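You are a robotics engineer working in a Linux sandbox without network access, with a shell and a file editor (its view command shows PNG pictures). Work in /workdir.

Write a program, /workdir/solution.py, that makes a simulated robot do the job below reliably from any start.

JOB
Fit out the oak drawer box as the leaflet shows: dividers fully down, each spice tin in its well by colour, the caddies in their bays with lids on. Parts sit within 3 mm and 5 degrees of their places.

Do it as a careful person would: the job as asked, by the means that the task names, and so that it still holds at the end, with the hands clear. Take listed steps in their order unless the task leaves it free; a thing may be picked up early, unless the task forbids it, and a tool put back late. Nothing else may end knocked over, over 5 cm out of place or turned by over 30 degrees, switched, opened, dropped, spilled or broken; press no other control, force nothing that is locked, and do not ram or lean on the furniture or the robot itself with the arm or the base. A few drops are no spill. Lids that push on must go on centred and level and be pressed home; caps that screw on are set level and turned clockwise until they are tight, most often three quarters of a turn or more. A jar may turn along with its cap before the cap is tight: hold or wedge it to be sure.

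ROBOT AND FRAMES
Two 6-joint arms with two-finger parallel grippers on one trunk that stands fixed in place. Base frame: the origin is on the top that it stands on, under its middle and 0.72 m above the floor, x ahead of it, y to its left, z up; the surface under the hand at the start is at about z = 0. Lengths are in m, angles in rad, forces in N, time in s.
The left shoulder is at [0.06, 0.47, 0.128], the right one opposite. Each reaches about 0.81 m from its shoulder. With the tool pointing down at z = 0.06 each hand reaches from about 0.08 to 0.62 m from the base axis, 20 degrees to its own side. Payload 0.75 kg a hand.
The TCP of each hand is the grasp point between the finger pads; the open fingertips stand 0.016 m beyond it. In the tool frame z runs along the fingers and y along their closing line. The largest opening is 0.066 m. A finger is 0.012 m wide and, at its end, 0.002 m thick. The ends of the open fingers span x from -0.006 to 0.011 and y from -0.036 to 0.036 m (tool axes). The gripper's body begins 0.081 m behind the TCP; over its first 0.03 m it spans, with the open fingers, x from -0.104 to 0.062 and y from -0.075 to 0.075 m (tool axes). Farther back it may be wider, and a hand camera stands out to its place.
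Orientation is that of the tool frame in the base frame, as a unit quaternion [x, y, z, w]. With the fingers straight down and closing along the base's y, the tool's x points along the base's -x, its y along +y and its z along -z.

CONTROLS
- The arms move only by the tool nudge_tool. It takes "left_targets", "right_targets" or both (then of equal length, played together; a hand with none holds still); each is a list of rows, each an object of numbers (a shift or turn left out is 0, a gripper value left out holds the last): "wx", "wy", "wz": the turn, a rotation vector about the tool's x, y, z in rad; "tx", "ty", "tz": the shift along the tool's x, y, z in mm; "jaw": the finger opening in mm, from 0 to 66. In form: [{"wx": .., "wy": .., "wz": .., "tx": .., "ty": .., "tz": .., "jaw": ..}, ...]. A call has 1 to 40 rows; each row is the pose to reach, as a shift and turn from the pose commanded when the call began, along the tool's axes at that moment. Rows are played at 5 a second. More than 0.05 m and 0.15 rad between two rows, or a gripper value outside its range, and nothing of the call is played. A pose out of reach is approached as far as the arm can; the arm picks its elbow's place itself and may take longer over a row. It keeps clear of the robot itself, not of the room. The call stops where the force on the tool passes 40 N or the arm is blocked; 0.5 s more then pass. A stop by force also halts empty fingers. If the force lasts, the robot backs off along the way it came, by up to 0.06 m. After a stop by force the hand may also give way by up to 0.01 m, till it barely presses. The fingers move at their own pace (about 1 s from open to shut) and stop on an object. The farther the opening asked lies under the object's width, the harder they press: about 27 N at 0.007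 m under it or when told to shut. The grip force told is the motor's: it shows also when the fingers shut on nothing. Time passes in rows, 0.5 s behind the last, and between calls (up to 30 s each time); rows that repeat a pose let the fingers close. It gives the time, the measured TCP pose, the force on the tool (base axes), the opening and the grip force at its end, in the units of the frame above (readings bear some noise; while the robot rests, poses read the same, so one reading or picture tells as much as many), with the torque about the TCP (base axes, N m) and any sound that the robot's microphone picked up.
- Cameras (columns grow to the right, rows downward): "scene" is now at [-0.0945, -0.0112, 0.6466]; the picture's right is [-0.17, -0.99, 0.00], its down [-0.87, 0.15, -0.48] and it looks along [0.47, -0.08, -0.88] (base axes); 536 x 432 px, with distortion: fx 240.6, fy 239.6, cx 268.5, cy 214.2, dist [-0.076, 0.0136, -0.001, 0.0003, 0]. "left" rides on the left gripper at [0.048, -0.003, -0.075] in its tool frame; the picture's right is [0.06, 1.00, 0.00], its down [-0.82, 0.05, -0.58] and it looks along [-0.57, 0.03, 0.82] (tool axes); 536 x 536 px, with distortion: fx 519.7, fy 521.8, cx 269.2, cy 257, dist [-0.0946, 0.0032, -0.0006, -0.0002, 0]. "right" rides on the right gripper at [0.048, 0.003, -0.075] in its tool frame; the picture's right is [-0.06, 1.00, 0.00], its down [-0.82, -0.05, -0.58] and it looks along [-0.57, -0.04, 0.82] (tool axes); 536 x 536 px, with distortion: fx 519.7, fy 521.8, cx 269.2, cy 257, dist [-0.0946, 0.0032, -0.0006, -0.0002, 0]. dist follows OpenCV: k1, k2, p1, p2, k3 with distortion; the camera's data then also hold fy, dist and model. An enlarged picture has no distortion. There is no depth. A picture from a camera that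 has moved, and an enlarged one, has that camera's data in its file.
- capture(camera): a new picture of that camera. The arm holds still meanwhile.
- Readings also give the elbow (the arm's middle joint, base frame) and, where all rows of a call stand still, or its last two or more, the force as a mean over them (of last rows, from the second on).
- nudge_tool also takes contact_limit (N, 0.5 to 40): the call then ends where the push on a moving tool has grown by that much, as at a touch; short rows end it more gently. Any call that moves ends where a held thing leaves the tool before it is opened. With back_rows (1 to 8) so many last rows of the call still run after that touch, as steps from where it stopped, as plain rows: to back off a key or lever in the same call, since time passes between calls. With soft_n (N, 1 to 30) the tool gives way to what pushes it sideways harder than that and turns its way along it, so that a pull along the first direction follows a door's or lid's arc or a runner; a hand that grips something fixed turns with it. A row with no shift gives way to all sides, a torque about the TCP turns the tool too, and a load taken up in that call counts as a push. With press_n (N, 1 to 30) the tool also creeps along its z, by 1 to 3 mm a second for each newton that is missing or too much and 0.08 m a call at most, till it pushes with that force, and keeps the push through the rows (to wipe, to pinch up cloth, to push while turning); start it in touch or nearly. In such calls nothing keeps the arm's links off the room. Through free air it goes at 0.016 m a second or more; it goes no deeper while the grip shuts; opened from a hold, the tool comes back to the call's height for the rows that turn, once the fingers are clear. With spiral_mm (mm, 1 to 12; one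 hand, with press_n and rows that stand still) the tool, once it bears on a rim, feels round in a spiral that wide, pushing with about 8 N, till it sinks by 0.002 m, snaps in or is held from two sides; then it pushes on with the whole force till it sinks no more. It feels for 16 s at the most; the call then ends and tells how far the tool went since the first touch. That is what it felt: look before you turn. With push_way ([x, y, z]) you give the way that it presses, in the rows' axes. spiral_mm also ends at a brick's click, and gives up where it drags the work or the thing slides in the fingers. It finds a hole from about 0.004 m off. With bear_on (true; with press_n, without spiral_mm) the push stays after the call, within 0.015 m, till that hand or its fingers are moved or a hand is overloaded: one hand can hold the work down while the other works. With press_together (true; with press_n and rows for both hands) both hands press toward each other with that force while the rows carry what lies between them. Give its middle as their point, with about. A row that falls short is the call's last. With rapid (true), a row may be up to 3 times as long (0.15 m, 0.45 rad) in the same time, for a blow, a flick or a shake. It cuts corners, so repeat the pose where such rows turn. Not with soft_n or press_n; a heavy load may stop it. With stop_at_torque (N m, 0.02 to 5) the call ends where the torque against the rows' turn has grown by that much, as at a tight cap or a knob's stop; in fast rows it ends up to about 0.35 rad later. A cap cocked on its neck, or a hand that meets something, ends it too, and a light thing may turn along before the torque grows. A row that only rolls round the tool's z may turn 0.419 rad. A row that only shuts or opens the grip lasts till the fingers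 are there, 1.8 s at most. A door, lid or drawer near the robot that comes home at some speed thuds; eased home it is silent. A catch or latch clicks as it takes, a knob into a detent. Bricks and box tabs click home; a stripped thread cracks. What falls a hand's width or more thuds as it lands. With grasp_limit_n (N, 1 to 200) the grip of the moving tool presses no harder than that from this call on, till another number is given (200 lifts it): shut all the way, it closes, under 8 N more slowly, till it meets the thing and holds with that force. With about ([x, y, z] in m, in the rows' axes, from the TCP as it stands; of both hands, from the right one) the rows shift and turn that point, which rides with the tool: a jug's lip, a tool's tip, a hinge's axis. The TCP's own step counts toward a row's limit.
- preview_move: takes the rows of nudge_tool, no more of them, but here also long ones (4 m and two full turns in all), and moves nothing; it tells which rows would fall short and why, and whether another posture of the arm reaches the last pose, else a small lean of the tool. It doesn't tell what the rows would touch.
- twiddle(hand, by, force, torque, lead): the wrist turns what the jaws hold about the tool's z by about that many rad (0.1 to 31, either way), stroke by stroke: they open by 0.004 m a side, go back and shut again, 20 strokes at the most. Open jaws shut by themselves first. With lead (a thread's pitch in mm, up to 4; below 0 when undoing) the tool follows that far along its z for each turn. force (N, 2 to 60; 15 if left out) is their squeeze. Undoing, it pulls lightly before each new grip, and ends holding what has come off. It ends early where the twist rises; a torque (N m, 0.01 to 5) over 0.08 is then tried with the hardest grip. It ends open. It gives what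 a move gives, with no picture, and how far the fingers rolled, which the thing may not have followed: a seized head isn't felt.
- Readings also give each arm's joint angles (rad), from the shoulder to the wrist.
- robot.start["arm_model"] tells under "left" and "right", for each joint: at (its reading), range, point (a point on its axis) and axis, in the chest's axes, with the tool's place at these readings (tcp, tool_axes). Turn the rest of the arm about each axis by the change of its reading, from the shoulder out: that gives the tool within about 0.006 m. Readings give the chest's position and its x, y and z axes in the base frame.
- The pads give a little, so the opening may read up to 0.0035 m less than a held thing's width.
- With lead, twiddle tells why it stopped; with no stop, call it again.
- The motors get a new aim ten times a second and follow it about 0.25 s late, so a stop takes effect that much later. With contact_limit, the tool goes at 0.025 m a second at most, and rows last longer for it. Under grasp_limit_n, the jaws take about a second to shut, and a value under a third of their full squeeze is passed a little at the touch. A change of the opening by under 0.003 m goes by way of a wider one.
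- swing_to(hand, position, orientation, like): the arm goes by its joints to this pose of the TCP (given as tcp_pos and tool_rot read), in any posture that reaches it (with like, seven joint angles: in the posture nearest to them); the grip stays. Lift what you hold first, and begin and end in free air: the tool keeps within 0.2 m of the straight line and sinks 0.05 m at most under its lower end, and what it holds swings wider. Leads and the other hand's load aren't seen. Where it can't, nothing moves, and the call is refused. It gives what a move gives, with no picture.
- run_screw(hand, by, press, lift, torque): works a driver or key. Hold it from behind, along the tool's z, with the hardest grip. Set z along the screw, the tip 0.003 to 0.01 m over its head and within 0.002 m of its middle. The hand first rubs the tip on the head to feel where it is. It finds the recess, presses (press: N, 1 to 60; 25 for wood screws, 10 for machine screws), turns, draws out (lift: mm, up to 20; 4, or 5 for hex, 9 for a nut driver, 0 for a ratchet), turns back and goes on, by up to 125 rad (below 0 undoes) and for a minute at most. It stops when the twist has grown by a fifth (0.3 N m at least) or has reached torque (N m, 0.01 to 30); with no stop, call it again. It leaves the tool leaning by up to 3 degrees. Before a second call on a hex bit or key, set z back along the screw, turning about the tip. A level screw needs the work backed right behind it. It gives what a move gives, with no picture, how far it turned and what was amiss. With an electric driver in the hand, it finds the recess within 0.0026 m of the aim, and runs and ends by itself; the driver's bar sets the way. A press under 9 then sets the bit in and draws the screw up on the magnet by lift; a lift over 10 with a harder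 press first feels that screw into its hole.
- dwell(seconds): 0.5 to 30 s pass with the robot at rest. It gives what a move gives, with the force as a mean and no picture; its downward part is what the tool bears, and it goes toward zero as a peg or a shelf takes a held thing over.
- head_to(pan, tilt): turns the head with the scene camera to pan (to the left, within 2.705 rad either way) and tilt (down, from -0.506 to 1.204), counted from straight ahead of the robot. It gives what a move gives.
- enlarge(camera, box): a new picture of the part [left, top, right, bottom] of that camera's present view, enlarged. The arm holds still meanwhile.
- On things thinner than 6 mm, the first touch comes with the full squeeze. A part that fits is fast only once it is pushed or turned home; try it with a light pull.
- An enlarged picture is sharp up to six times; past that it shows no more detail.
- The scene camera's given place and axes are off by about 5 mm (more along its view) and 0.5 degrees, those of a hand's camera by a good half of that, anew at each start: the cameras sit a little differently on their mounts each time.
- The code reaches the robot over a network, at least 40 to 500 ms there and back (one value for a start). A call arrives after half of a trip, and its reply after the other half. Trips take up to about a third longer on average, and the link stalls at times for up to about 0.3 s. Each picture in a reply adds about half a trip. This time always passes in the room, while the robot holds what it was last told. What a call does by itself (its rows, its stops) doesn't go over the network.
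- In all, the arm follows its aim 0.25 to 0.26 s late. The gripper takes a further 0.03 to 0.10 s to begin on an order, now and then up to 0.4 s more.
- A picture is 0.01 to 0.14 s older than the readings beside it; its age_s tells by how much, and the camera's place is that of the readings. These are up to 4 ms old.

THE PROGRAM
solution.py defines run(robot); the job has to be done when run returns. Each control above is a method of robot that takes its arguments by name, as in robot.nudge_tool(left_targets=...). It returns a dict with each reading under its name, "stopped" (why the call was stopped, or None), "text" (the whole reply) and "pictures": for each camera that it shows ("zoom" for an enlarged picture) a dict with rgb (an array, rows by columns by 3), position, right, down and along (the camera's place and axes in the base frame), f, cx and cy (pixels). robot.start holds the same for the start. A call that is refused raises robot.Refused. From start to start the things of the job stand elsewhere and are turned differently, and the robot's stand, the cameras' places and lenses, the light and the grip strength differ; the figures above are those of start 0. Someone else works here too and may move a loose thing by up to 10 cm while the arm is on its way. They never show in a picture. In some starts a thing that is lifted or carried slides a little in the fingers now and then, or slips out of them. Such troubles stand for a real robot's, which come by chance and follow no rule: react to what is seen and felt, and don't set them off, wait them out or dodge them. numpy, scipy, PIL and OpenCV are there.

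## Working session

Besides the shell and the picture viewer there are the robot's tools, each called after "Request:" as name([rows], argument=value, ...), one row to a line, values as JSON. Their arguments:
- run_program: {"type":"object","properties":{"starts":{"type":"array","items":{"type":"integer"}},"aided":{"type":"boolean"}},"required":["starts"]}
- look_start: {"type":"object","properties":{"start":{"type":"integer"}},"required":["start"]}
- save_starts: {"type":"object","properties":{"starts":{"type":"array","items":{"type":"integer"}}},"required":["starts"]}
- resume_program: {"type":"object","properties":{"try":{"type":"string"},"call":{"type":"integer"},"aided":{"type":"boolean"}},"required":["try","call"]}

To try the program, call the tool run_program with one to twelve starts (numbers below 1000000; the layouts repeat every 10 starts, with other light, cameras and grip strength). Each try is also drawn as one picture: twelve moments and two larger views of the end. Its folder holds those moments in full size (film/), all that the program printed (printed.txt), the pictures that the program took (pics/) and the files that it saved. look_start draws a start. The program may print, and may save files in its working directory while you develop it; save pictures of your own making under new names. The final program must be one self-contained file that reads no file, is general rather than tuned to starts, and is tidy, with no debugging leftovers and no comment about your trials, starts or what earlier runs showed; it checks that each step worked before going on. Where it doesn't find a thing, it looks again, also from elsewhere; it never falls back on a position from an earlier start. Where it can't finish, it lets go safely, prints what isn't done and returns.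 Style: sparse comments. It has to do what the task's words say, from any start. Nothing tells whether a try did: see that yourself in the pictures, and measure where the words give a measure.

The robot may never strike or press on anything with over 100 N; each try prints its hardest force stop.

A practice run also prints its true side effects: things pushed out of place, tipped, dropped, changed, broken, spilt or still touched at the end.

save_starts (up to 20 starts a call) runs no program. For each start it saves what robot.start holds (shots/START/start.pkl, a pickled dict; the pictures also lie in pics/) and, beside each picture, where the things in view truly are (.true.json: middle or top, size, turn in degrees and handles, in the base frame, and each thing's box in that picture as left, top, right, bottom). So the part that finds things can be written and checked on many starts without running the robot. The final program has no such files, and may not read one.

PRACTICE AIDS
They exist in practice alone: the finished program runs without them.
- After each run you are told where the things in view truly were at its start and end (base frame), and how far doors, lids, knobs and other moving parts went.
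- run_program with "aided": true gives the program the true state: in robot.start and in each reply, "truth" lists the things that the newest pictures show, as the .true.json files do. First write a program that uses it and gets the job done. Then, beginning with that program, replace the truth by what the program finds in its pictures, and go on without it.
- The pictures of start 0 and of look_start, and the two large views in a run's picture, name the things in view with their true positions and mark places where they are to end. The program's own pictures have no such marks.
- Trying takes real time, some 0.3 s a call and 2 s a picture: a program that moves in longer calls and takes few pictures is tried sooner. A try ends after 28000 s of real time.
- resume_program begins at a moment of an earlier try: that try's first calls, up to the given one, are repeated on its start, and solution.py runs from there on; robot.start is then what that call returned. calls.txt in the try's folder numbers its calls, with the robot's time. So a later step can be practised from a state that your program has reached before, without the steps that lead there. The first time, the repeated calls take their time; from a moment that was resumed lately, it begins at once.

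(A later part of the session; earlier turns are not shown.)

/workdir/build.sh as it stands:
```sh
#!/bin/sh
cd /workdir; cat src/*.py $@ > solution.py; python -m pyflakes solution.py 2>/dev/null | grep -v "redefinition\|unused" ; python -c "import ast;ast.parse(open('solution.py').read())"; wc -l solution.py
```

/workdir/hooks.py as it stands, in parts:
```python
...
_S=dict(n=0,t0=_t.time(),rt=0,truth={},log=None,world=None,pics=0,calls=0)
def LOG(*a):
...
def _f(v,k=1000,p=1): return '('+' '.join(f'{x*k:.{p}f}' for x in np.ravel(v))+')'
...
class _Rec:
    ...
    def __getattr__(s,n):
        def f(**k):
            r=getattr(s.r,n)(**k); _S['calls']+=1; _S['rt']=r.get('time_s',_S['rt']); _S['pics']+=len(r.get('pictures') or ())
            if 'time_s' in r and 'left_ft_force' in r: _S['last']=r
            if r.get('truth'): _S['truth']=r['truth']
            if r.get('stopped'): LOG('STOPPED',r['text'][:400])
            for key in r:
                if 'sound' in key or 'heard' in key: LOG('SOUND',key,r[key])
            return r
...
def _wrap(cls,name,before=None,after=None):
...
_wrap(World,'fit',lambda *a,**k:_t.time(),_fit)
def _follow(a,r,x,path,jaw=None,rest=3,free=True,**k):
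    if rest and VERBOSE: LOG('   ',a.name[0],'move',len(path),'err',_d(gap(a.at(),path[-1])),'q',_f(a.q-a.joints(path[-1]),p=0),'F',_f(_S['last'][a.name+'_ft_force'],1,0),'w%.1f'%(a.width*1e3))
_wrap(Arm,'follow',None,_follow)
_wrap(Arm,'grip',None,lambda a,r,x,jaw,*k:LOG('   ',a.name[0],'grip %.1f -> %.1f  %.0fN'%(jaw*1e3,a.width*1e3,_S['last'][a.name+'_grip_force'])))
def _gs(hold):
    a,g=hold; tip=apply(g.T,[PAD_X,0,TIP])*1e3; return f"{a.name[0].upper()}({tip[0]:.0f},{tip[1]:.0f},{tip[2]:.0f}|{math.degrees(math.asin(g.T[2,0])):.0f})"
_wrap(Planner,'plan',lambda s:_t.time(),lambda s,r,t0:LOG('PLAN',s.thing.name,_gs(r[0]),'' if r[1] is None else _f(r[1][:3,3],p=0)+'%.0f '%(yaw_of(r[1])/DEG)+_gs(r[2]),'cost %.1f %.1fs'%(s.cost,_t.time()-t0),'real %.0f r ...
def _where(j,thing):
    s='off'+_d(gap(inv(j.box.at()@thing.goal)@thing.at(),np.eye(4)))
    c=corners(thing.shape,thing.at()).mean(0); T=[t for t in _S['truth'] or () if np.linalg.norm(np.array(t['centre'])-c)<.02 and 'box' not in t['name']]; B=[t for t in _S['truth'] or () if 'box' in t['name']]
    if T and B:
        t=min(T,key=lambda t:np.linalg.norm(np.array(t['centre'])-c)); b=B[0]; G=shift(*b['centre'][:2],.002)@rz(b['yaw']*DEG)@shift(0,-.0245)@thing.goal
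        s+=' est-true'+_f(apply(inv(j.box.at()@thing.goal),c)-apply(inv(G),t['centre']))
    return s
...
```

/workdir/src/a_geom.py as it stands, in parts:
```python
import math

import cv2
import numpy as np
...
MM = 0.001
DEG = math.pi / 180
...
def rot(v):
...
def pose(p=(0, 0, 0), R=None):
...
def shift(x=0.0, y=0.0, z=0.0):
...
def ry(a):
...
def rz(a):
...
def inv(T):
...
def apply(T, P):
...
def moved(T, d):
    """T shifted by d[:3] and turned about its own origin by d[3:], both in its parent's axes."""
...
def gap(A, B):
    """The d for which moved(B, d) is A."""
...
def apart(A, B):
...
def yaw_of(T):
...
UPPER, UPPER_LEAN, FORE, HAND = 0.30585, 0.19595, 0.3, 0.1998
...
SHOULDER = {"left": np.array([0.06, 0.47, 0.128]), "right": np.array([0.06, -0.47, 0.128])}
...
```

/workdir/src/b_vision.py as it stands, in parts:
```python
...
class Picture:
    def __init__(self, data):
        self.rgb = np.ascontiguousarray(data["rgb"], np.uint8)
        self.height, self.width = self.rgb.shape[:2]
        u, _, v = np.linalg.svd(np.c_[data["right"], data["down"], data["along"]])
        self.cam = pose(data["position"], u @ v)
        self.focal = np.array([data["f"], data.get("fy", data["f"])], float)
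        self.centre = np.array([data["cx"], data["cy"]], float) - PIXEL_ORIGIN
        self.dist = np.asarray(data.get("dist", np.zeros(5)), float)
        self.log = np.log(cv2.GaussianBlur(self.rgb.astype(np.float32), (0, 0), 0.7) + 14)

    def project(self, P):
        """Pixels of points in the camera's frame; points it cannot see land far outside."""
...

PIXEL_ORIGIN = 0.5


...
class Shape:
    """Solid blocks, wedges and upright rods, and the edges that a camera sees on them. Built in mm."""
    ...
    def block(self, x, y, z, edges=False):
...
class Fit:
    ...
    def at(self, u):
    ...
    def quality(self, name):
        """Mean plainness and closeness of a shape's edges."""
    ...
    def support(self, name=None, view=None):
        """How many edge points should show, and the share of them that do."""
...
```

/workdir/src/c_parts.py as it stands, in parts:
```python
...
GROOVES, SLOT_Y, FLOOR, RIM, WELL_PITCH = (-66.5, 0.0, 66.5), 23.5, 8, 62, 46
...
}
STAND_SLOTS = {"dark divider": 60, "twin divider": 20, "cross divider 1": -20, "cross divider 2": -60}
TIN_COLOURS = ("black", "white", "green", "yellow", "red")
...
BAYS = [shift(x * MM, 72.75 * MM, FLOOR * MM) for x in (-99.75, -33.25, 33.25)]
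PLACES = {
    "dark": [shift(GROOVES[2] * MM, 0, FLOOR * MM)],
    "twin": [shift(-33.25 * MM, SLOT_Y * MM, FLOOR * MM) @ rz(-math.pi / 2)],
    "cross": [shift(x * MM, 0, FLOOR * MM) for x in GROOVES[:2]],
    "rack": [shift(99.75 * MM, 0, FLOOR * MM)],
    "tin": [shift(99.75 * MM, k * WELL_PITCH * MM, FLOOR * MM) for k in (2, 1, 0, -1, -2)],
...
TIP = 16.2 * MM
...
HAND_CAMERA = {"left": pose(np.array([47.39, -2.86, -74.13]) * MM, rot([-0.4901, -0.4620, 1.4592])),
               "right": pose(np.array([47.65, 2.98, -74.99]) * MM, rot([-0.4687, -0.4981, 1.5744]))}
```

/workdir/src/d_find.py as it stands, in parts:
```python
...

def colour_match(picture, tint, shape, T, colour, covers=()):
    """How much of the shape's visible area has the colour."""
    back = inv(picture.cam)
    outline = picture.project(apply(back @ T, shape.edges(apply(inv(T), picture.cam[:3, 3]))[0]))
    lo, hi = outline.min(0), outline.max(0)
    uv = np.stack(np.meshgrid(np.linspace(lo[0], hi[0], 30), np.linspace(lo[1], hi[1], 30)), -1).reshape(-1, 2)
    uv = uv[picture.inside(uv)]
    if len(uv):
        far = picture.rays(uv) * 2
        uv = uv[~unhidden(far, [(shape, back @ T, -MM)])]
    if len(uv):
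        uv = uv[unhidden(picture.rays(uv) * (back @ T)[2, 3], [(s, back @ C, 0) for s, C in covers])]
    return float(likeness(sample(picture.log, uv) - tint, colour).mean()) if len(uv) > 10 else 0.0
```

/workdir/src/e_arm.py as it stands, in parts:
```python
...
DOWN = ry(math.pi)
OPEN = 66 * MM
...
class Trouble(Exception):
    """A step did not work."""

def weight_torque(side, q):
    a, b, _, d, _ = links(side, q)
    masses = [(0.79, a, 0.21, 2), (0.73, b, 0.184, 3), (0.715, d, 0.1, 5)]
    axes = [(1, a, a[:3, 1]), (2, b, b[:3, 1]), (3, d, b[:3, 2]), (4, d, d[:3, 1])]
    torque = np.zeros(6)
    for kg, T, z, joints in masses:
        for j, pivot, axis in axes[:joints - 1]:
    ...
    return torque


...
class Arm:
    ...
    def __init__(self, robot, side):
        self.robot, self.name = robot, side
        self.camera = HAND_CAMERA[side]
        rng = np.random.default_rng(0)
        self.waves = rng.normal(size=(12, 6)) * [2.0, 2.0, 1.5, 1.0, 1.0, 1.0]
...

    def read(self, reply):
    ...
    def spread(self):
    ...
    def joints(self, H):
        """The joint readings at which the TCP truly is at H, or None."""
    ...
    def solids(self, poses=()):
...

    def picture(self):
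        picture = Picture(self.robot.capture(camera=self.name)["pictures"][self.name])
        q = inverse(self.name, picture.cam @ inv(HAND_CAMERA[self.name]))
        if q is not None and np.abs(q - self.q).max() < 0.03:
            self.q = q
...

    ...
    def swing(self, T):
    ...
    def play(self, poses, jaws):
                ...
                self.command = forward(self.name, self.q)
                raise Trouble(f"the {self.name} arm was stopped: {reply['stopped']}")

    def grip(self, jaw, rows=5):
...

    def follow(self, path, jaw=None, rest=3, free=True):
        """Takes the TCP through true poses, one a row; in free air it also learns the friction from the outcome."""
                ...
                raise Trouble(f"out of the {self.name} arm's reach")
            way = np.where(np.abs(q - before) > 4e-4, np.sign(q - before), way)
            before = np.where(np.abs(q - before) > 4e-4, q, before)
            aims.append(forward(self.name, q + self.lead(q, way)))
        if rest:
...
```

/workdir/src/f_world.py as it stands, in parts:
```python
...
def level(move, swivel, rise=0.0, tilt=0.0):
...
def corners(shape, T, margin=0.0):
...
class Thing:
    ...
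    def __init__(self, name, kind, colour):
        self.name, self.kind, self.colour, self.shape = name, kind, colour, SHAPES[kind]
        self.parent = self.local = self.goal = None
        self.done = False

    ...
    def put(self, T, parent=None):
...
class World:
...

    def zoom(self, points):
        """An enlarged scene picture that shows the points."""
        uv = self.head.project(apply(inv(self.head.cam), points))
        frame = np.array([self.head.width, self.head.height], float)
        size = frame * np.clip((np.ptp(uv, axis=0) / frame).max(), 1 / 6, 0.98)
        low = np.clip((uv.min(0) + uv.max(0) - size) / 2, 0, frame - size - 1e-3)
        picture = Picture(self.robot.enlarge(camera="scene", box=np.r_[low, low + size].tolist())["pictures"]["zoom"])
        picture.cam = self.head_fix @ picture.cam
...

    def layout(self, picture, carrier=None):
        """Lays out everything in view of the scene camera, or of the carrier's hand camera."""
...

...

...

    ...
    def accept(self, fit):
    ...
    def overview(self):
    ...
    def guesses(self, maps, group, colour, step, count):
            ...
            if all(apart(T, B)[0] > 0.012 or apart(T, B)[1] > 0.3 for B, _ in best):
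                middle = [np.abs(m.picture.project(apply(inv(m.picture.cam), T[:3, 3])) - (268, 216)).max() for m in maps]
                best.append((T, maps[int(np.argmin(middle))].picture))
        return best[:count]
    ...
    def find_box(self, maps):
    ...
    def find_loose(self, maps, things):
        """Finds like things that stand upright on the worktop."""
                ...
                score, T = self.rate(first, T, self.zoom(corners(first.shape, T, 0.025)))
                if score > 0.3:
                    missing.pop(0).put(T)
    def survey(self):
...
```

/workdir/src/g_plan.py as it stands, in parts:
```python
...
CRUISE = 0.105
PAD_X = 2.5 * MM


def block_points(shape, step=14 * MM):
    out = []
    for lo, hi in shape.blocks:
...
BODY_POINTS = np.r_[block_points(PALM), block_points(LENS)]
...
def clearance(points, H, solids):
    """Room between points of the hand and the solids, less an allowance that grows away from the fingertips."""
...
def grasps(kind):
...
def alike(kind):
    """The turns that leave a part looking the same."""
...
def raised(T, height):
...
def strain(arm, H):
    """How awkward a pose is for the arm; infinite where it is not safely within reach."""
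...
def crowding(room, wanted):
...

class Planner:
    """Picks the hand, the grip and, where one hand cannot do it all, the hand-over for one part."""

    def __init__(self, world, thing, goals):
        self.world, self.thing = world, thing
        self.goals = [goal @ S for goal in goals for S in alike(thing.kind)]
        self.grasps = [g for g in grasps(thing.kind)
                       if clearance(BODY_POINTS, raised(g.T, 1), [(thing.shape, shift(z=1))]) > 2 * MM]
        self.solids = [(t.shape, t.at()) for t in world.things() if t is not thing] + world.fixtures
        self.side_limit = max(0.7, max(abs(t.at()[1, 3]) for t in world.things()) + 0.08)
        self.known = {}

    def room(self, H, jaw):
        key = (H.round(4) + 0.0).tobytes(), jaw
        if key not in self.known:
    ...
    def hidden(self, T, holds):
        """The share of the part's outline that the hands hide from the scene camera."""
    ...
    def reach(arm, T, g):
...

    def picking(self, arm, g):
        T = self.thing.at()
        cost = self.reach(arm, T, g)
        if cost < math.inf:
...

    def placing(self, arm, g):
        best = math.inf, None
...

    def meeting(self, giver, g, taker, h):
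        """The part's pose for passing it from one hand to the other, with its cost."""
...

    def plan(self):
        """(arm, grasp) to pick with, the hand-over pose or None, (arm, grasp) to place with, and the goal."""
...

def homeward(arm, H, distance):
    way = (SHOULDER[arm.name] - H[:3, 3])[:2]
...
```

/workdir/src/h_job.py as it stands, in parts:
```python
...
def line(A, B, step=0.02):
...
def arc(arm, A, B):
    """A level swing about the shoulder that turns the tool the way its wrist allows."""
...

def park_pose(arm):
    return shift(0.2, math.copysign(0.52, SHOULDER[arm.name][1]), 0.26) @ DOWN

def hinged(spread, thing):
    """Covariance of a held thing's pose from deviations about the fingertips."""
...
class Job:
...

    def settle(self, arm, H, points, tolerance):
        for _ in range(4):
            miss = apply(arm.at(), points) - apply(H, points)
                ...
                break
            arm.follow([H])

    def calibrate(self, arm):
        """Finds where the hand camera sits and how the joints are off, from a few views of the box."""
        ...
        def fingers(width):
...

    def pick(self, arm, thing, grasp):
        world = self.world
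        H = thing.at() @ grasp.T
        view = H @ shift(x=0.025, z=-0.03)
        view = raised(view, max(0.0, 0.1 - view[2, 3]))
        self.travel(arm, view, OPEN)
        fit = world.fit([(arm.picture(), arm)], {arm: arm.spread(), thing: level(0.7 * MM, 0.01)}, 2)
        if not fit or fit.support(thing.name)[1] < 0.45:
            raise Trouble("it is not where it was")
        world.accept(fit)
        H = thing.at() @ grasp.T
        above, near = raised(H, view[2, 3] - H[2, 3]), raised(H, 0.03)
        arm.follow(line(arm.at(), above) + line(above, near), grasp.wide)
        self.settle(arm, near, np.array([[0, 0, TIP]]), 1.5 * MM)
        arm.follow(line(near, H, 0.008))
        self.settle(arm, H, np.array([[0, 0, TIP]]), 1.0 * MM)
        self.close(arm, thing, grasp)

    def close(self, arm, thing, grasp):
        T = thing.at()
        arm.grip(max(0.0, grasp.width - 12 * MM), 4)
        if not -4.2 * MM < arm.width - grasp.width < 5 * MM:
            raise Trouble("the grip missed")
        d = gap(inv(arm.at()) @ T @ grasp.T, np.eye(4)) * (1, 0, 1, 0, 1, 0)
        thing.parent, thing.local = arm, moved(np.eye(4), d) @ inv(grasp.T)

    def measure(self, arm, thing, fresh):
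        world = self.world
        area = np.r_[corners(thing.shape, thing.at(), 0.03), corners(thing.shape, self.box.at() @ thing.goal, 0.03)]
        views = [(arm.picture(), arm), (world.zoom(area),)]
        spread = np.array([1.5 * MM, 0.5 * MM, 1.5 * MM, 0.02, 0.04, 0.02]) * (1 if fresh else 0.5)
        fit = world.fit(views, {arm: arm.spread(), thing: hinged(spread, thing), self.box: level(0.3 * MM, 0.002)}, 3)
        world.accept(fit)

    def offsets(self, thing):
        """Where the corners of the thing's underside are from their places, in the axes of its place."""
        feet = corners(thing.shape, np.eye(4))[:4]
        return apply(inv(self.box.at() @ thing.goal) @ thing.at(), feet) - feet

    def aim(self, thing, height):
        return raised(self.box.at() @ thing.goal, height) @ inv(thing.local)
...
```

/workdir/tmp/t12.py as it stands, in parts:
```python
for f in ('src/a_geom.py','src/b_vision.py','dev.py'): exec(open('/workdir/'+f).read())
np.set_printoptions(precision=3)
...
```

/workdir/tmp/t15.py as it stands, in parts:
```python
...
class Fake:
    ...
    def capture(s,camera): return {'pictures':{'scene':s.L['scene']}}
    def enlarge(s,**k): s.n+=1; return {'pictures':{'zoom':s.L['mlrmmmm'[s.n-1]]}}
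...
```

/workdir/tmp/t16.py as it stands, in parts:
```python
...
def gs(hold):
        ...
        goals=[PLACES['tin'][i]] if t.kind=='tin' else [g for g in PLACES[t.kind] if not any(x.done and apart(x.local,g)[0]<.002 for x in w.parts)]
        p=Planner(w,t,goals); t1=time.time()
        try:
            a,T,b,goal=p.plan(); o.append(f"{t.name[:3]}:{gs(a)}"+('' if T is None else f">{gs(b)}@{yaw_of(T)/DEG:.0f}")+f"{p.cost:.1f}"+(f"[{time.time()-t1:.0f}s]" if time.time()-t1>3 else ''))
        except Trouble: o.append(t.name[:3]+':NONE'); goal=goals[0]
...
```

```bash
cd /workdir && python - <<'E'
import re
s=open('src/f_world.py').read()
a=s.index('    def zoom(self'); b=s.index('    def layout')
s=s[:a]+'''    def zoom(self, points):
        """An enlarged scene picture that shows the points."""
        picture = enlarged(self.robot, "scene", self.head, apply(inv(self.head.cam), points))
        picture.cam = self.head_fix @ picture.cam
        return picture

'''+s[b:]
s=s.replace("self.parent = self.local = self.goal = None\n","self.parent = self.local = self.goal = self.grasp = None\n        self.spread = level(0.7 * MM, 0.01, 0.3 * MM)\n")
s+='''
    def glance(self, thing, picture):
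        """Whether a picture shows the thing where it is thought to be."""
        fit = self.fit([(picture,)], {thing: level(1.5 * MM, 0.02)}, 0)
        if fit is None or fit.support(thing.name)[0] < 10:
            return True
        return (fit.quality(thing.name) > 0.35
                and colour_match(picture, self.tint, thing.shape, thing.at(), thing.colour) > 0.25)

    def refresh(self, lost=None):
        """Looks over the worktop and finds again whatever has moved."""
        maps = self.overview()
        fit = self.fit([(self.zoom(corners(self.box.shape, self.box.local, 0.01)),)], {self.box: level(3 * MM, 0.02)}, 2)
        if fit and fit.quality("box") > 0.45:
            self.accept(fit)
        else:
            self.find_box(maps)
        loose = [t for t in self.parts if t.parent is None and t not in self.dividers]
        gone = [t for t in loose if t.local is None or t is lost or not self.glance(t, best_map(maps, t.at()).picture)]
        for thing in gone:
            thing.local = None
        for things in [[t] for t in self.tins] + [[self.rack], self.lids, self.caddies]:
            if any(t in gone for t in things):
                self.find_loose(maps, [t for t in things if t in gone])
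'''
s=s.replace('''                middle = [np.abs(m.picture.project(apply(inv(m.picture.cam), T[:3, 3])) - (268, 216)).max() for m in maps]
                best.append((T, maps[int(np.argmin(middle))].picture))''','''                best.append((T, best_map(maps, T).picture))''')
s=s.replace("if score > 0.3:","if score > 0.42:")
open('src/f_world.py','w').write(s)
s=open('src/d_find.py').read()
s=s.replace('''def colour_match''','''def best_map(maps, T):
    return min(maps, key=lambda m: np.abs(m.picture.project(apply(inv(m.picture.cam), T[:3, 3]))
                                          / (m.picture.width, m.picture.height) - 0.5).max())


def colour_match''')
open('src/d_find.py','w').write(s)
s=open('src/b_vision.py').read()
s=s.replace('''PIXEL_ORIGIN = 0.5
''','''def enlarged(robot, camera, wide, points):
    """A new picture of the part of a camera's wide view that holds the points (camera's frame)."""
    uv = wide.project(points)
    frame = np.array([wide.width, wide.height], float)
    size = frame * np.clip((np.ptp(uv, axis=0) / frame).max(), 1 / 6, 0.98)
    low = np.clip((uv.min(0) + uv.max(0) - size) / 2, 0, frame - size - 1e-3)
    return Picture(robot.enlarge(camera=camera, box=np.r_[low, low + size].tolist())["pictures"]["zoom"])
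''').replace("- PIXEL_ORIGIN","- 0.5")
open('src/b_vision.py','w').write(s)
s=open('src/e_arm.py').read()
s=s.replace('''    def picture(self):
        picture = Picture(self.robot.capture(camera=self.name)["pictures"][self.name])
''','''    def picture(self, points=None):
        """A picture from the hand, enlarged if points are given. Its camera data refine the joint readings."""
        if points is None:
            picture = Picture(self.robot.capture(camera=self.name)["pictures"][self.name])
        else:
            picture = enlarged(self.robot, self.name, self.wide, apply(inv(self.at() @ self.camera), points))
''').replace('''        self.camera = HAND_CAMERA[side]
''','''        self.camera, self.wide = HAND_CAMERA[side], Picture(robot.start["pictures"][side])
''').replace('''    def follow(self, path, jaw=None, rest=3, free=True):''','''    def follow(self, path, jaw=None, rest=2, free=True):''').replace('''            way = np.where(np.abs(q - before) > 4e-4, np.sign(q - before), way)
            before = np.where(np.abs(q - before) > 4e-4, q, before)
''','''            moves = np.abs(q - before) > 1e-3
            way, before = np.where(moves, np.sign(q - before), way), np.where(moves, q, before)
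''').replace('''                raise Trouble(f"the {self.name} arm was stopped: {reply['stopped']}")''','''                raise (Dropped if "left the tool" in reply["stopped"] else Trouble)(reply["stopped"])''').replace('''

def weight_torque''','''

class Dropped(Trouble):
    """The part has left the fingers."""


def weight_torque''')
open('src/e_arm.py','w').write(s)

s=open('src/g_plan.py').read()
a=s.index('class Planner'); b=s.index('    def room(self')
s=s[:a]+'''class Planner:
    """Picks hands and grips for one part, with a hand-over or a stop on the way where one grip cannot do it all."""

    def __init__(self, world, thing):
        self.world, self.thing = world, thing
        usable = [g for g in grasps(thing.kind)
                  if clearance(BODY_POINTS, raised(g.T, 1), [(thing.shape, shift(z=1))]) > 2 * MM]
        self.holds = [(arm, g) for arm in world.arms for g in usable]
        self.solids = [(t.shape, t.at()) for t in world.things() if t is not thing] + world.fixtures
        self.solids.append((HANDLE, world.box.at()))
        self.side_limit = max(0.7, max(abs(t.at()[1, 3]) for t in world.things()) + 0.08)
        self.known = {}

'''+s[b:]
s=s.replace('''    def picking(self, arm, g):
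        T = self.thing.at()
''','''    def picking(self, arm, g, T):
''')
a=s.index('    def placing(self'); b=s.index('    def meeting(self')
s=s[:a]+'''    def placing(self, arm, g, goals):
        best = math.inf, None
        for goal in goals:
            T = self.world.box.at() @ goal
            key = arm.name, ((T @ g.T).round(4) + 0.0).tobytes()
            if key not in self.known:
                cost = 2 * self.reach(arm, T, g)
                if cost < math.inf:
                    cost += crowding(self.room(T @ g.T, g.loose), 4 * MM)
                if cost < math.inf:
                    cost += 1.5 * self.hidden(raised(T, 0.04), [(arm, g)])
                self.known[key] = cost
            if self.known[key] < best[0]:
                best = self.known[key], goal
        return best

'''+s[b:]
a=s.index('    def plan(self'); b=s.index('def homeward')
s=s[:a]+'''    def by_hand_over(self, picks, places, limit):
        pairs = sorted(((2 + c + 0.5 * a[1].cost + d + b[1].cost, a, b) for a, c in picks.items()
                        for b, (d, _) in places.items() if a[0] is not b[0] and apart(a[1].T, b[1].T)[0] > 0.045),
                       key=lambda x: x[0])
        found = []
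        for cost, a, b in pairs[:1500]:
            if cost >= limit or len(found) == 4:
                break
            extra, T = self.meeting(*a, *b)
            if T is not None:
                found.append(Plan(cost + extra, a, T, b, places[b][1], None))
                limit = min(limit, cost + extra)
        return found

    def free_spots(self):
        """Level places with room for the part, those most evenly within both arms' reach first."""
        box = self.world.box.at()
        P = np.array([(x, y, 0.005) for x in np.arange(0.06, 0.53, 0.02) for y in np.arange(-0.22, 0.23, 0.02)])
        room = np.min([s.distance(apply(inv(T), P)) for s, T in self.solids], 0)
        radius = np.linalg.norm(corners(self.thing.shape, np.eye(4))[0, :2])
        spots = []
        for p in sorted(P[room > radius + 0.018], key=lambda p: math.hypot(p[0] - 0.06, abs(p[1]) + 0.47)):
            if len(spots) < 8 and all(np.linalg.norm(p[:2] - T[:2, 3]) > 0.05 for T in spots):
                spots.append(shift(*p[:2]))
        spots = [(0.0, T @ rz(a * DEG)) for T in spots for a in range(0, 360, 30)]
        if self.thing.kind == "caddy":
            spots += [(1.5, box @ shift(BAYS[1][0, 3], y, 48 * MM) @ rz(a * DEG)) for y in (-0.03, -0.065) for a in (90, -90)]
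        return spots

    def by_stop(self, picks, places):
        firsts = sorted(picks, key=lambda a: picks[a] + a[1].cost)[:60]
        seconds = sorted(places, key=lambda b: places[b][0] + b[1].cost)[:60]
        found = []
        for cost, T in self.free_spots():
            chosen = []
            for options in ([(picks[a], a) for a in firsts], [(places[b][0], b) for b in seconds]):
                options = sorted(options, key=lambda x: x[0] + x[1][1].cost + self.reach(x[1][0], T, x[1][1]))[:4]
                c, hold = min(((c + h[1].cost + self.picking(*h, T), h) for c, h in options), key=lambda x: x[0],
                              default=(math.inf, None))
                cost += 0.8 * c
                chosen.append(hold)
                if cost == math.inf:
                    break
            found.append(Plan(2 + cost, chosen[0], None, chosen[0], None, T))
        return found

    def plan(self, goals, may_stop=True):
        thing = self.thing
        goals = [goal @ S for goal in goals for S in alike(thing.kind)]
        if thing.parent in self.world.arms:
            picks = {(thing.parent, thing.grasp): 0.0}
        else:
            picks = {hold: self.picking(*hold, thing.at()) for hold in self.holds}
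        picks = {hold: cost for hold, cost in picks.items() if cost < math.inf}
        places = {hold: self.placing(*hold, goals) for hold in picks}
        plans = [Plan(picks[h] + h[1].cost + cost, h, None, h, goal, None) for h, (cost, goal) in places.items()]
        direct = min([math.inf] + [p.cost for p in plans])
        if direct > 4.5:
            places = {hold: self.placing(*hold, goals) for hold in self.holds}
            places = {hold: place for hold, place in places.items() if place[0] < math.inf}
            if thing in self.world.dividers:
                plans += self.by_hand_over(picks, places, direct)
            elif may_stop or direct == math.inf:
                plans += self.by_stop(picks, places)
        best = min(plans, key=lambda p: p.cost, default=None)
        if best is None or best.cost == math.inf:
            raise Trouble("no way to grip it")
        return best


'''+s[b:]
s=s.replace("PAD_X = 2.5 * MM\n",'''PAD_X = 2.5 * MM

# first and last are (arm, grasp); the part goes to its goal in the box, or else to a stop on the way.
Plan = namedtuple("Plan", "cost first meeting last goal stop")
''')
open('src/g_plan.py','w').write(s)
s=open('src/a_geom.py').read().replace("import math\n","import math\nfrom collections import namedtuple\n"); open('src/a_geom.py','w').write(s)
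s=open('src/c_parts.py').read().replace('STAND_SLOTS =','HANDLE = Shape().block((-55, 55), (148, 182), (0, 50))\nSTAND_SLOTS ='); open('src/c_parts.py','w').write(s)

s=open('src/h_job.py').read()
a=s.index('def park_pose'); b=s.index('def hinged')
s=s[:a]+'''def wiggled(path, axes, size):
    """The path with the hand rocking about the wrist, by size (x, y, and yaw at 0.1 m) in the given axes."""
    out = []
    for i, H in enumerate(path):
        fade = min(1.0, (i + 1) / 3, (len(path) - 1 - i) / 3)
        x, y, yaw = fade * np.asarray(size) * np.sin(2 * math.pi * i / np.array([7.0, 9.5, 5.5]))
        wrist = H[:3, 3] - HAND * H[:3, 2]
        out.append(pose(wrist, rot(axes @ (y / 0.23, -x / 0.23, yaw / 0.1))) @ pose(-wrist) @ H)
    return out


'''+s[b:]
a=s.index('ENTRY = '); b=s.index('    def settle(self')
s=s[:a]+'''# A part goes in by stages. Waypoints are offsets from its place in the box's axes: x, y, z in mm and a
# tilt in degrees. It passes one edge with room to spare, then leans on that side to pass the opposite one.
Stage = namedtuple("Stage", "waypoints wiggle look")
HOME = Stage([(0, 0, -3, 0)], None, True)
INTO_GROOVES = Stage([(0, 1.5, 62, 2.2), (0, 1.5, 53.5, 2.2), (0, -2.5, 53, 2.2), (0, -2.5, 44, 0.8)], (1.2, 0, 0.8), True)


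def stages(kind, goal):
    if kind == "dark":
        return [INTO_GROOVES, HOME]
    if kind == "cross":
        return [INTO_GROOVES, Stage([(0, 0, 24, 0), (0, 0, 12, 0)], (0.7, 0.7, 0), False), HOME]
    if kind == "twin":
        return [Stage([(1.5, 0, 58, 0), (1.5, 0, 46, 0)], (0, 1.2, 0), False),
                Stage([(-2, 0, 43, 0), (-2, 0, 39, 0), (-2, 0, 36, 0), (-2, 0, 32, 0)], (0, 1.2, 1.0), True), HOME]
    if kind == "rack":
        return [Stage([(-3, 2.5, 62, 2.2), (-3, 2.5, 53.5, 2.2), (-3, -3, 53, 2.2), (-3, -3, 45.5, 0.5)], (0, 0, 0), False),
                Stage([(3.5, 0, 44, 0), (3.5, 0, 32, 0)], (0, 0, 0.6), True), HOME]
    if kind == "caddy":
        x = 3 * (goal[0, 3] < GROOVES[0] * MM)
        return [Stage([(x, -3, 59, 0), (x, -3, 46, 0)], None, False),
                Stage([(-x, 3, 44, 0), (-x, 3, 38, 0), (-x, 3, 32, 0)], (1.2, 0, 1.0), False), HOME]
    if kind == "tin":
        return [Stage([(0, 0, 26, 0), (0, 0, 20, 0), (0, 0, 14, 0)], (1.0, 1.0, 0), False), HOME]
    return [Stage([(0, 0, 10, 0), (0, 0, 4, 0), (0, 0, -2, 0)], (1.0, 1.0, 1.0), True)]


FINGERTIP = np.array([[0, 0, TIP]])
IN_HAND = np.array([1.5 * MM, 0.5 * MM, 1.5 * MM, 0.02, 0.04, 0.02])


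class Job:
    def __init__(self, robot):
        self.world = World(robot)
        self.box = self.world.box

    def travel(self, arm, B, jaw=None, rest=2):
        """Up to cruising height, across, and down to B."""
        held = [t for t in self.world.parts if t.parent is arm]
        low = corners(held[0].shape, held[0].local) if held else FINGERTIP
        A = arm.at()
        up, over = [raised(T, max(0.0, CRUISE - 0.01 - apply(T, low)[:, 2].min())) for T in (A, B)]
        arm.follow(line(A, up, 0.012) + arc(arm, up, over) + line(over, B, 0.012), jaw, rest)

    def park(self, arm):
        """Out of the way, with the hand camera on the box."""
        p = np.array([0.24, SHOULDER[arm.name][1], 0.27])
        bearing = math.atan2(*(self.box.at()[:3, 3] - p)[1::-1])
        H = shift(*p) @ rz(bearing) @ DOWN @ ry(-0.35)
        empty = all(t.parent is not arm for t in self.world.parts)
        if max(apart(arm.at(), H)) > 0.05:
            self.travel(arm, H, rest=1)
        if empty and arm.jaw < OPEN:
            arm.grip(OPEN, 2)

'''+s[b:]
a=s.index('    def pick(self')
s=s[:a]+'''    def pick(self, arm, thing, grasp):
        world = self.world
        H = thing.at() @ grasp.T
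        above = raised(H, max(0.03, 0.1 - H[2, 3]))
        view = shift(*(above[:3, :3] @ (0.025, 0, -0.03))[:2]) @ above
        if strain(arm, view) == math.inf or clearance(BODY_POINTS, view, world.fixtures) < 0.02:
            view = above
        self.travel(arm, view, OPEN)
        others = sorted((t for t in world.things() if t.parent is None and t not in (thing, self.box, world.stand)),
                        key=lambda t: apart(t.at(), H)[0])[:3]
        fit = world.fit([(arm.picture(), arm)], {arm: arm.spread(), **{t: t.spread for t in [thing] + others}}, 2)
        if not fit or fit.quality(thing.name) < 0.4:
            raise Trouble("it is not where it was")
        if any(fit.support(t.name)[0] > 40 and fit.quality(t.name) < 0.25 for t in others):
            raise Trouble("something near it has moved")
        world.accept(fit)
        H = thing.at() @ grasp.T
        above, near = raised(H, above[2, 3] - H[2, 3]), raised(H, 0.03)
        arm.follow(line(arm.at(), above) + line(above, near), grasp.wide)
        self.settle(arm, near, FINGERTIP, 2 * MM)
        arm.follow(line(near, H, 0.008))
        self.close(arm, thing, grasp)

    def close(self, arm, thing, grasp):
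        T = thing.at()
        if apart(arm.at(), T @ grasp.T)[0] > 7 * MM:
            raise Trouble("the fingers met something")
        self.settle(arm, T @ grasp.T, FINGERTIP, 1.2 * MM)
        arm.grip(max(0.0, grasp.width - 12 * MM), 3)
        if not -4.2 * MM < arm.width - grasp.width < 5 * MM:
            raise Trouble("the grip missed")
        d = gap(inv(arm.at()) @ T @ grasp.T, np.eye(4)) * (1, 0, 1, 0, 1, 0)
        thing.parent, thing.local, thing.grasp = arm, moved(np.eye(4), d) @ inv(grasp.T), grasp

    def measure(self, arm, thing, area):
        """Finds hand, held part and box in the pictures of all three cameras."""
        world, other = self.world, self.world.other(arm)
        area = np.r_[corners(thing.shape, thing.at(), 0.04), corners(thing.shape, area, 0.04)]
        close_by = apart(other.at(), thing.at())[0] < 0.2
        views = [(arm.picture(), arm), (world.zoom(area),), (other.picture(None if close_by else area), other)]
        for scale, effort in ((1, 3), (4, 10)):
            fit = world.fit(views, {arm: arm.spread(), other: other.spread(), thing: hinged(IN_HAND * scale, thing),
                                    self.box: level(0.3 * MM * scale ** 2, 0.002 * scale ** 2)}, effort)
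            if fit and fit.quality(thing.name) > 0.5 and (fit.support("box")[0] < 60 or fit.quality("box") > 0.45):
                return world.accept(fit)
        raise Trouble("lost sight of it or of the box")

    def offsets(self, thing, T):
        """How far the corners of the part's underside are from where they would be at T."""
        feet = corners(thing.shape, np.eye(4))[:4]
        return apply(thing.at(), feet) - apply(T, feet)

    def waypoint(self, thing, x, y, z, tilt):
        return self.box.at() @ moved(thing.goal, np.array([x * MM, y * MM, z * MM, tilt * DEG, 0, 0]))

    def pass_stage(self, arm, thing, stage, vigour):
        """Tries one stage; True if the part got to its end."""
        poses = [self.waypoint(thing, *w) @ inv(thing.local) for w in stage.waypoints]
        arm.follow(line(arm.at(), poses[0], 0.006), free=False)
        if len(poses) > 1:
            self.settle(arm, poses[0], corners(thing.shape, thing.local)[:4], 1.2 * MM, 2)
            path = [H for A, B in zip(poses, poses[1:]) for H in line(A, B, (0.7 if stage.wiggle else 3) * MM)]
            arm.follow(wiggled(path, self.box.at()[:3, :3], np.array(stage.wiggle or (0, 0, 0)) * vigour * MM), free=False)
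        x, y, z, tilt = stage.waypoints[-1]
        lag = self.offsets(thing, self.waypoint(thing, x, y, max(z, 0), tilt))[:, 2].max()
        if stage.look or lag > 3 * MM:
            self.measure(arm, thing, self.box.at() @ thing.goal)
            lag = self.offsets(thing, self.waypoint(thing, x, y, max(z, 0), tilt))[:, 2].max()
        return lag < (4.5 * MM if z > 0 else 2.2 * MM)

    def lower_in(self, arm, thing):
        route = stages(thing.kind, thing.goal)
        x, y, z, tilt = route[0].waypoints[0]
        self.travel(arm, self.waypoint(thing, x, y, 72 if thing.kind == "tin" else z + 10, tilt) @ inv(thing.local))
        self.measure(arm, thing, self.box.at() @ thing.goal)
        for stage in route:
            if not any(self.pass_stage(arm, thing, stage, vigour) for vigour in (1, 1.5, 2, 1, 2.5)):
                raise Trouble("it did not go in")

    def set_down(self, arm, thing, T):
        self.travel(arm, raised(T, 0.02) @ inv(thing.local))
        self.measure(arm, thing, T)
        arm.follow(line(arm.at(), raised(T, -2 * MM) @ inv(thing.local), 0.004), free=False)

    def let_go(self, arm, thing, parent):
        thing.put(thing.at(), parent)
        arm.follow([arm.at()], rest=0)
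        arm.grip(thing.grasp.loose, 2)
        self.park(arm)

    def check(self, thing):
        world = self.world
        area = corners(thing.shape, thing.at(), 0.05)
        views = [(world.zoom(area),)] + [(arm.picture(area), arm) for arm in world.arms]
        spreads = {thing: level(0.7 * MM, 0.01, 2 * MM, 0.015), self.box: level(0.5 * MM, 0.003)}
        fit = world.fit(views, {**spreads, **{arm: arm.spread() for arm in world.arms}}, 2)
        if not fit or fit.quality(thing.name) < 0.4:
            raise Trouble("it is not where it was put")
        world.accept(fit)
        distance, angle = apart(thing.local, thing.goal)
        thing.done = distance < 2.6 * MM and angle < 4 * DEG

    def open_goals(self, thing):
        world = self.world
        if thing.kind == "tin":
            return [world.rack.local @ inv(world.rack.goal) @ PLACES["tin"][world.tins.index(thing)]]
        goals = PLACES[thing.kind]
        if thing.kind == "lid":
            goals = [shift(*c.local[:2, 3], goals[0][2, 3]) @ rz(yaw_of(c.local)) for c in world.caddies]
        return [g for g in goals if not any(t.done and t.kind == thing.kind and apart(t.goal, g)[0] < 0.01 for t in world.parts)]

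    def fit_part(self, thing):
        plan = Planner(self.world, thing).plan(self.open_goals(thing), not thing.stops)
        arm, grasp = plan.first
        if thing.parent is not arm:
            self.pick(arm, thing, grasp)
        if plan.meeting is not None:
            self.hand_over(thing, arm, plan.meeting, *plan.last)
            arm = plan.last[0]
        if plan.stop is not None:
            self.set_down(arm, thing, plan.stop)
            thing.stops += 1
            self.let_go(arm, thing, None)
            return
        thing.goal = plan.goal
        self.lower_in(arm, thing)
        self.let_go(arm, thing, self.box)
        self.check(thing)

    def hand_over(self, thing, giver, meeting, taker, grasp):
        hold = thing.grasp
        self.travel(giver, meeting @ inv(thing.local))
        view = meeting @ grasp.T @ shift(z=-0.05)
        wait = homeward(taker, view, 0.12)
        self.travel(taker, wait, OPEN, 0)
        taker.follow(line(wait, view))
        self.measure(giver, thing, meeting)
        H = thing.at() @ grasp.T
        near = H @ shift(z=-0.035)
        taker.follow(line(taker.at(), near), grasp.wide)
        taker.follow(line(near, H, 0.008))
        self.close(taker, thing, grasp)
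        giver.grip(hold.wide, 3)
        A = giver.at()
        B = A @ shift(z=-0.05)
        giver.follow(line(A, B, 0.012) + line(B, homeward(giver, B, 0.12)), rest=0)
        self.park(giver)

    def recover(self, thing, trouble):
        world = self.world
        if isinstance(trouble, Dropped):
            thing.parent = thing.local = None
        for arm in world.arms:
            if thing.parent is not arm and arm.jaw < arm.width:
                arm.grip(min(OPEN, arm.width + 8 * MM), 3)
            self.park(arm)
        world.refresh(thing)

    def begin(self):
        for arm in self.world.arms:
            arm.swing(shift(0.2, 1.1 * SHOULDER[arm.name][1], 0.26) @ DOWN)
        self.world.survey()
        for arm in self.world.arms:
            self.calibrate(arm)


def run(robot):
    job = Job(robot)
    job.begin()
    for thing in job.world.parts:
        for _ in range(5):
            try:
                if thing.local is None:
                    raise Trouble("not found")
                job.fit_part(thing)
            except Trouble as trouble:
                print(f"{thing.name}: {str(trouble)[:70]}")
                job.recover(thing, trouble)
            if thing.done:
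                break
        else:
            print("not done:", thing.name)
            if thing in job.world.dividers or thing.parent in job.world.arms or thing.kind in ("rack", "caddy"):
                return
'''
s=s.replace('''    def settle(self, arm, H, points, tolerance):
        for _ in range(4):''','''    def settle(self, arm, H, points, tolerance, tries=3):
        for _ in range(tries):''').replace("            arm.follow([H])\n","            arm.follow([H], free=False)\n")
open('src/h_job.py','w').write(s)
s=open('src/f_world.py').read().replace("self.done = False","self.done, self.stops = False, 0"); open('src/f_world.py','w').write(s)

s=open('hooks.py').read()
a=s.index("_wrap(Planner,'plan'"); b=s.index('def _where')
s=s[:a]+'''_wrap(Planner,'plan',lambda s,*a:_t.time(),lambda s,r,t0,*a:LOG('PLAN',s.thing.name,_gs(r.first),'' if r.meeting is None else _f(r.meeting[:3,3],p=0)+'%.0f '%(yaw_of(r.meeting)/DEG)+_gs(r.last),'' if r.stop is None else 'STOP'+_f(r.stop[:3,3],p=0),'cost %.1f %.1fs'%(r.cost,_t.time()-t0),'real %.0f robot %.0f'%(_t.time()-_S['t0'],_S['rt'])))
_wrap(Job,'recover',lambda j,thing,tr:LOG('TROUBLE',thing.name,repr(tr)[:120],[_f(a.at()[:3,3],p=0) for a in j.world.arms]))
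_wrap(Job,'pass_stage',None,lambda j,r,x,arm,thing,st,v:LOG('  STAGE',st.waypoints[-1][2],v,'ok' if r else 'BLOCKED',_where(j,thing).split('est')[0]))
'''+s[b:]
s=s.replace("def _where(j,thing):\n","def _where(j,thing):\n    if thing.goal is None: return ''\n")
s=s.replace("def _follow(a,r,x,path,jaw=None,rest=3,free=True,**k):\n","""def _follow(a,r,x,path,jaw=None,rest=2,free=True,**k):
    _pk.dump((a.name,x,[a.joints(H) for H in path],rest,free,a.q),open('moves.pkl','ab'))
""").replace("_wrap(Arm,'follow',None,_follow)","_wrap(Arm,'follow',lambda a,*x,**k:(a.q,a.drag.copy()),_follow)").replace("LOG('STOPPED',r['text'][:400])","LOG('STOPPED',r['stopped'])")
s=s.replace("""            for key in r:
                if 'sound' in key or 'heard' in key: LOG('SOUND',key,r[key])""","""            for l in r['text'].split('\\n'):
                if any(w in l.lower() for w in('sound','heard','click','thud','microph')): LOG('SOUND',l[:150])""")
open('hooks.py','w').write(s)
E
./build.sh hooks.py
python - <<'E'
s=open('/workdir/tmp/t16.py').read()
s=s.replace("p=Planner(w,t,goals)","p=Planner(w,t)").replace('''a,T,b,goal=p.plan(); o.append(''','''P=p.plan(goals)
            if P.stop is not None:
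                o.append(f"{gs(P.first)}STOP{(P.stop[:3,3]*100).round().astype(int)}{P.cost:.1f}"); t.put(P.stop); P=Planner(w,t).plan(goals,False)
            p.cost,a,T,b,goal,_=P
            if t.kind not in('tin','lid','rack') or p.cost>3: o.append(''')
open('/workdir/tmp/t16.py','w').write(s)
E
export OMP_NUM_THREADS=1 OPENBLAS_NUM_THREADS=1; python tmp/t16.py 20 21 22 23 24 > tmp/o1 2>&1 & python tmp/t16.py 25 26 27 28 29 >tmp/o2 2>&1; wait; cat tmp/o1 tmp/o2
```

```text
1789 solution.py
20 30 dar:L(0,-64,15|0)>R(0,64,15|10)@-1604.9[3s] twi:L(0,-12,15|-20)2.0 cro:L(0,-12,15|-20)2.8 cro:L(0,-28,15|30)>R(0,46,15|10)@1604.3[3s] cad:L(-8,-42,43|-10)2.6 L(43|-10)STOP[12 -6  0]2.7 cad:R(43|0)0.6[6s] L(43|-10)STOP[12  0  0]3.4 cad:R(0,42,43|0)1.6[4s]
21 25 dar:L(0,-64,15|0)>R(0,64,15|10)@-1604.9[3s] twi:L(0,-12,15|-10)1.6 cro:L(0,-12,15|0)1.6 cro:L(0,-28,15|30)>R(0,46,15|10)@1604.3[3s] cad:L(0,-42,43|-10)2.1 cad:L(0,42,43|-20)3.4 L(43|0)STOP[ 8 10  0]3.0 cad:R(-26,0,43|0)1.1[3s]
22 17 dar:L(0,-64,15|20)4.4 twi:L(15|0)0.5 cro:L(15|0)1.0 cro:L(15|0)1.0 cad:L(43|0)0.8 cad:L(0,42,43|-10)1.9 cad:L(8,42,43|-10)2.8
23 18 dar:L(0,-64,15|0)>R(0,64,15|10)@-1604.9[3s] twi:L(0,-12,15|0)0.7 cro:L(0,46,15|0)1.3 cro:L(15|-10)1.4 cad:L(8,42,43|0)1.6 cad:L(0,42,43|-10)2.1 cad:L(-8,-42,43|20)3.5
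24 24 dar:NONE twi:L(0,-56,15|0)>R(0,56,15|20)@1804.7 cro:L(0,46,15|-20)2.2 cro:L(0,46,15|30)2.1 cad:L(-26,0,43|-10)2.0 cad:L(-26,0,43|20)2.6 L(43|0)STOP[12  6  0]2.6 cad:R(-26,0,43|0)0.7[4s]
25 33 dar:L(0,-46,15|-20)2.0 twi:L(0,56,15|10)>R(0,-56,15|10)@-204.9 cro:L(0,-28,15|-10)1.1 cro:L(0,-12,15|-20)0.8 L(43|-10)STOP[  8 -10   0]2.8 cad:R(26,0,43|0)0.7[6s] L(43|0)STOP[14 10  0]3.1 cad:R(0,42,43|0)1.4[5s] L(43|0)STOP[14 10  0]3.2 cad:R(0,-42,43|0)1.5[4s]
26 23 dar:R(0,-12,15|-30)3.8 twi:L(0,-12,15|-10)1.3 cro:L(0,-28,15|-10)2.0 cro:L(0,-28,15|30)>R(0,46,15|10)@1604.4[3s] cad:L(-8,-42,43|-10)2.2 cad:L(0,-42,43|-20)3.3 L(43|0)STOP[ 8 10  0]3.0 cad:R(-26,0,43|0)1.1[3s]
27 22 dar:L(0,-64,15|0)>R(0,64,15|10)@-1604.9[3s] twi:L(0,-12,15|-20)1.6 cro:L(15|-10)1.7 cro:L(0,-46,15|30)3.1 cad:L(0,-42,43|-10)2.1 cad:L(-8,-42,43|-20)3.4 L(43|0)STOP[10  8  0]2.7 cad:R(-26,0,43|0)0.9[4s]
28 35 dar:L(0,-12,15|-20)1.3 twi:L(0,56,15|10)>R(0,-56,15|10)@-204.8 cro:L(0,-46,15|-20)2.1 cro:L(0,-46,15|30)2.4 L(43|0)STOP[12  0  0]2.6 cad:R(26,0,43|0)0.7[8s] L(43|-20)STOP[12 -6  0]3.2 cad:R(0,42,43|0)1.2[6s] L(43|0)STOP[12  0  0]3.0 cad:R(26,0,43|0)1.2[5s]
29 22 dar:L(0,-64,15|0)>R(0,64,15|10)@-1604.9 twi:L(0,-12,15|0)0.6 cro:L(15|0)1.0 cro:L(15|0)0.9 cad:L(43|0)0.7 R(0,-20,43|-30)STOP[  6 -12   0]3.6 cad:R(26,0,43|0)0.7[4s] cad:L(0,42,43|0)1.9
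```

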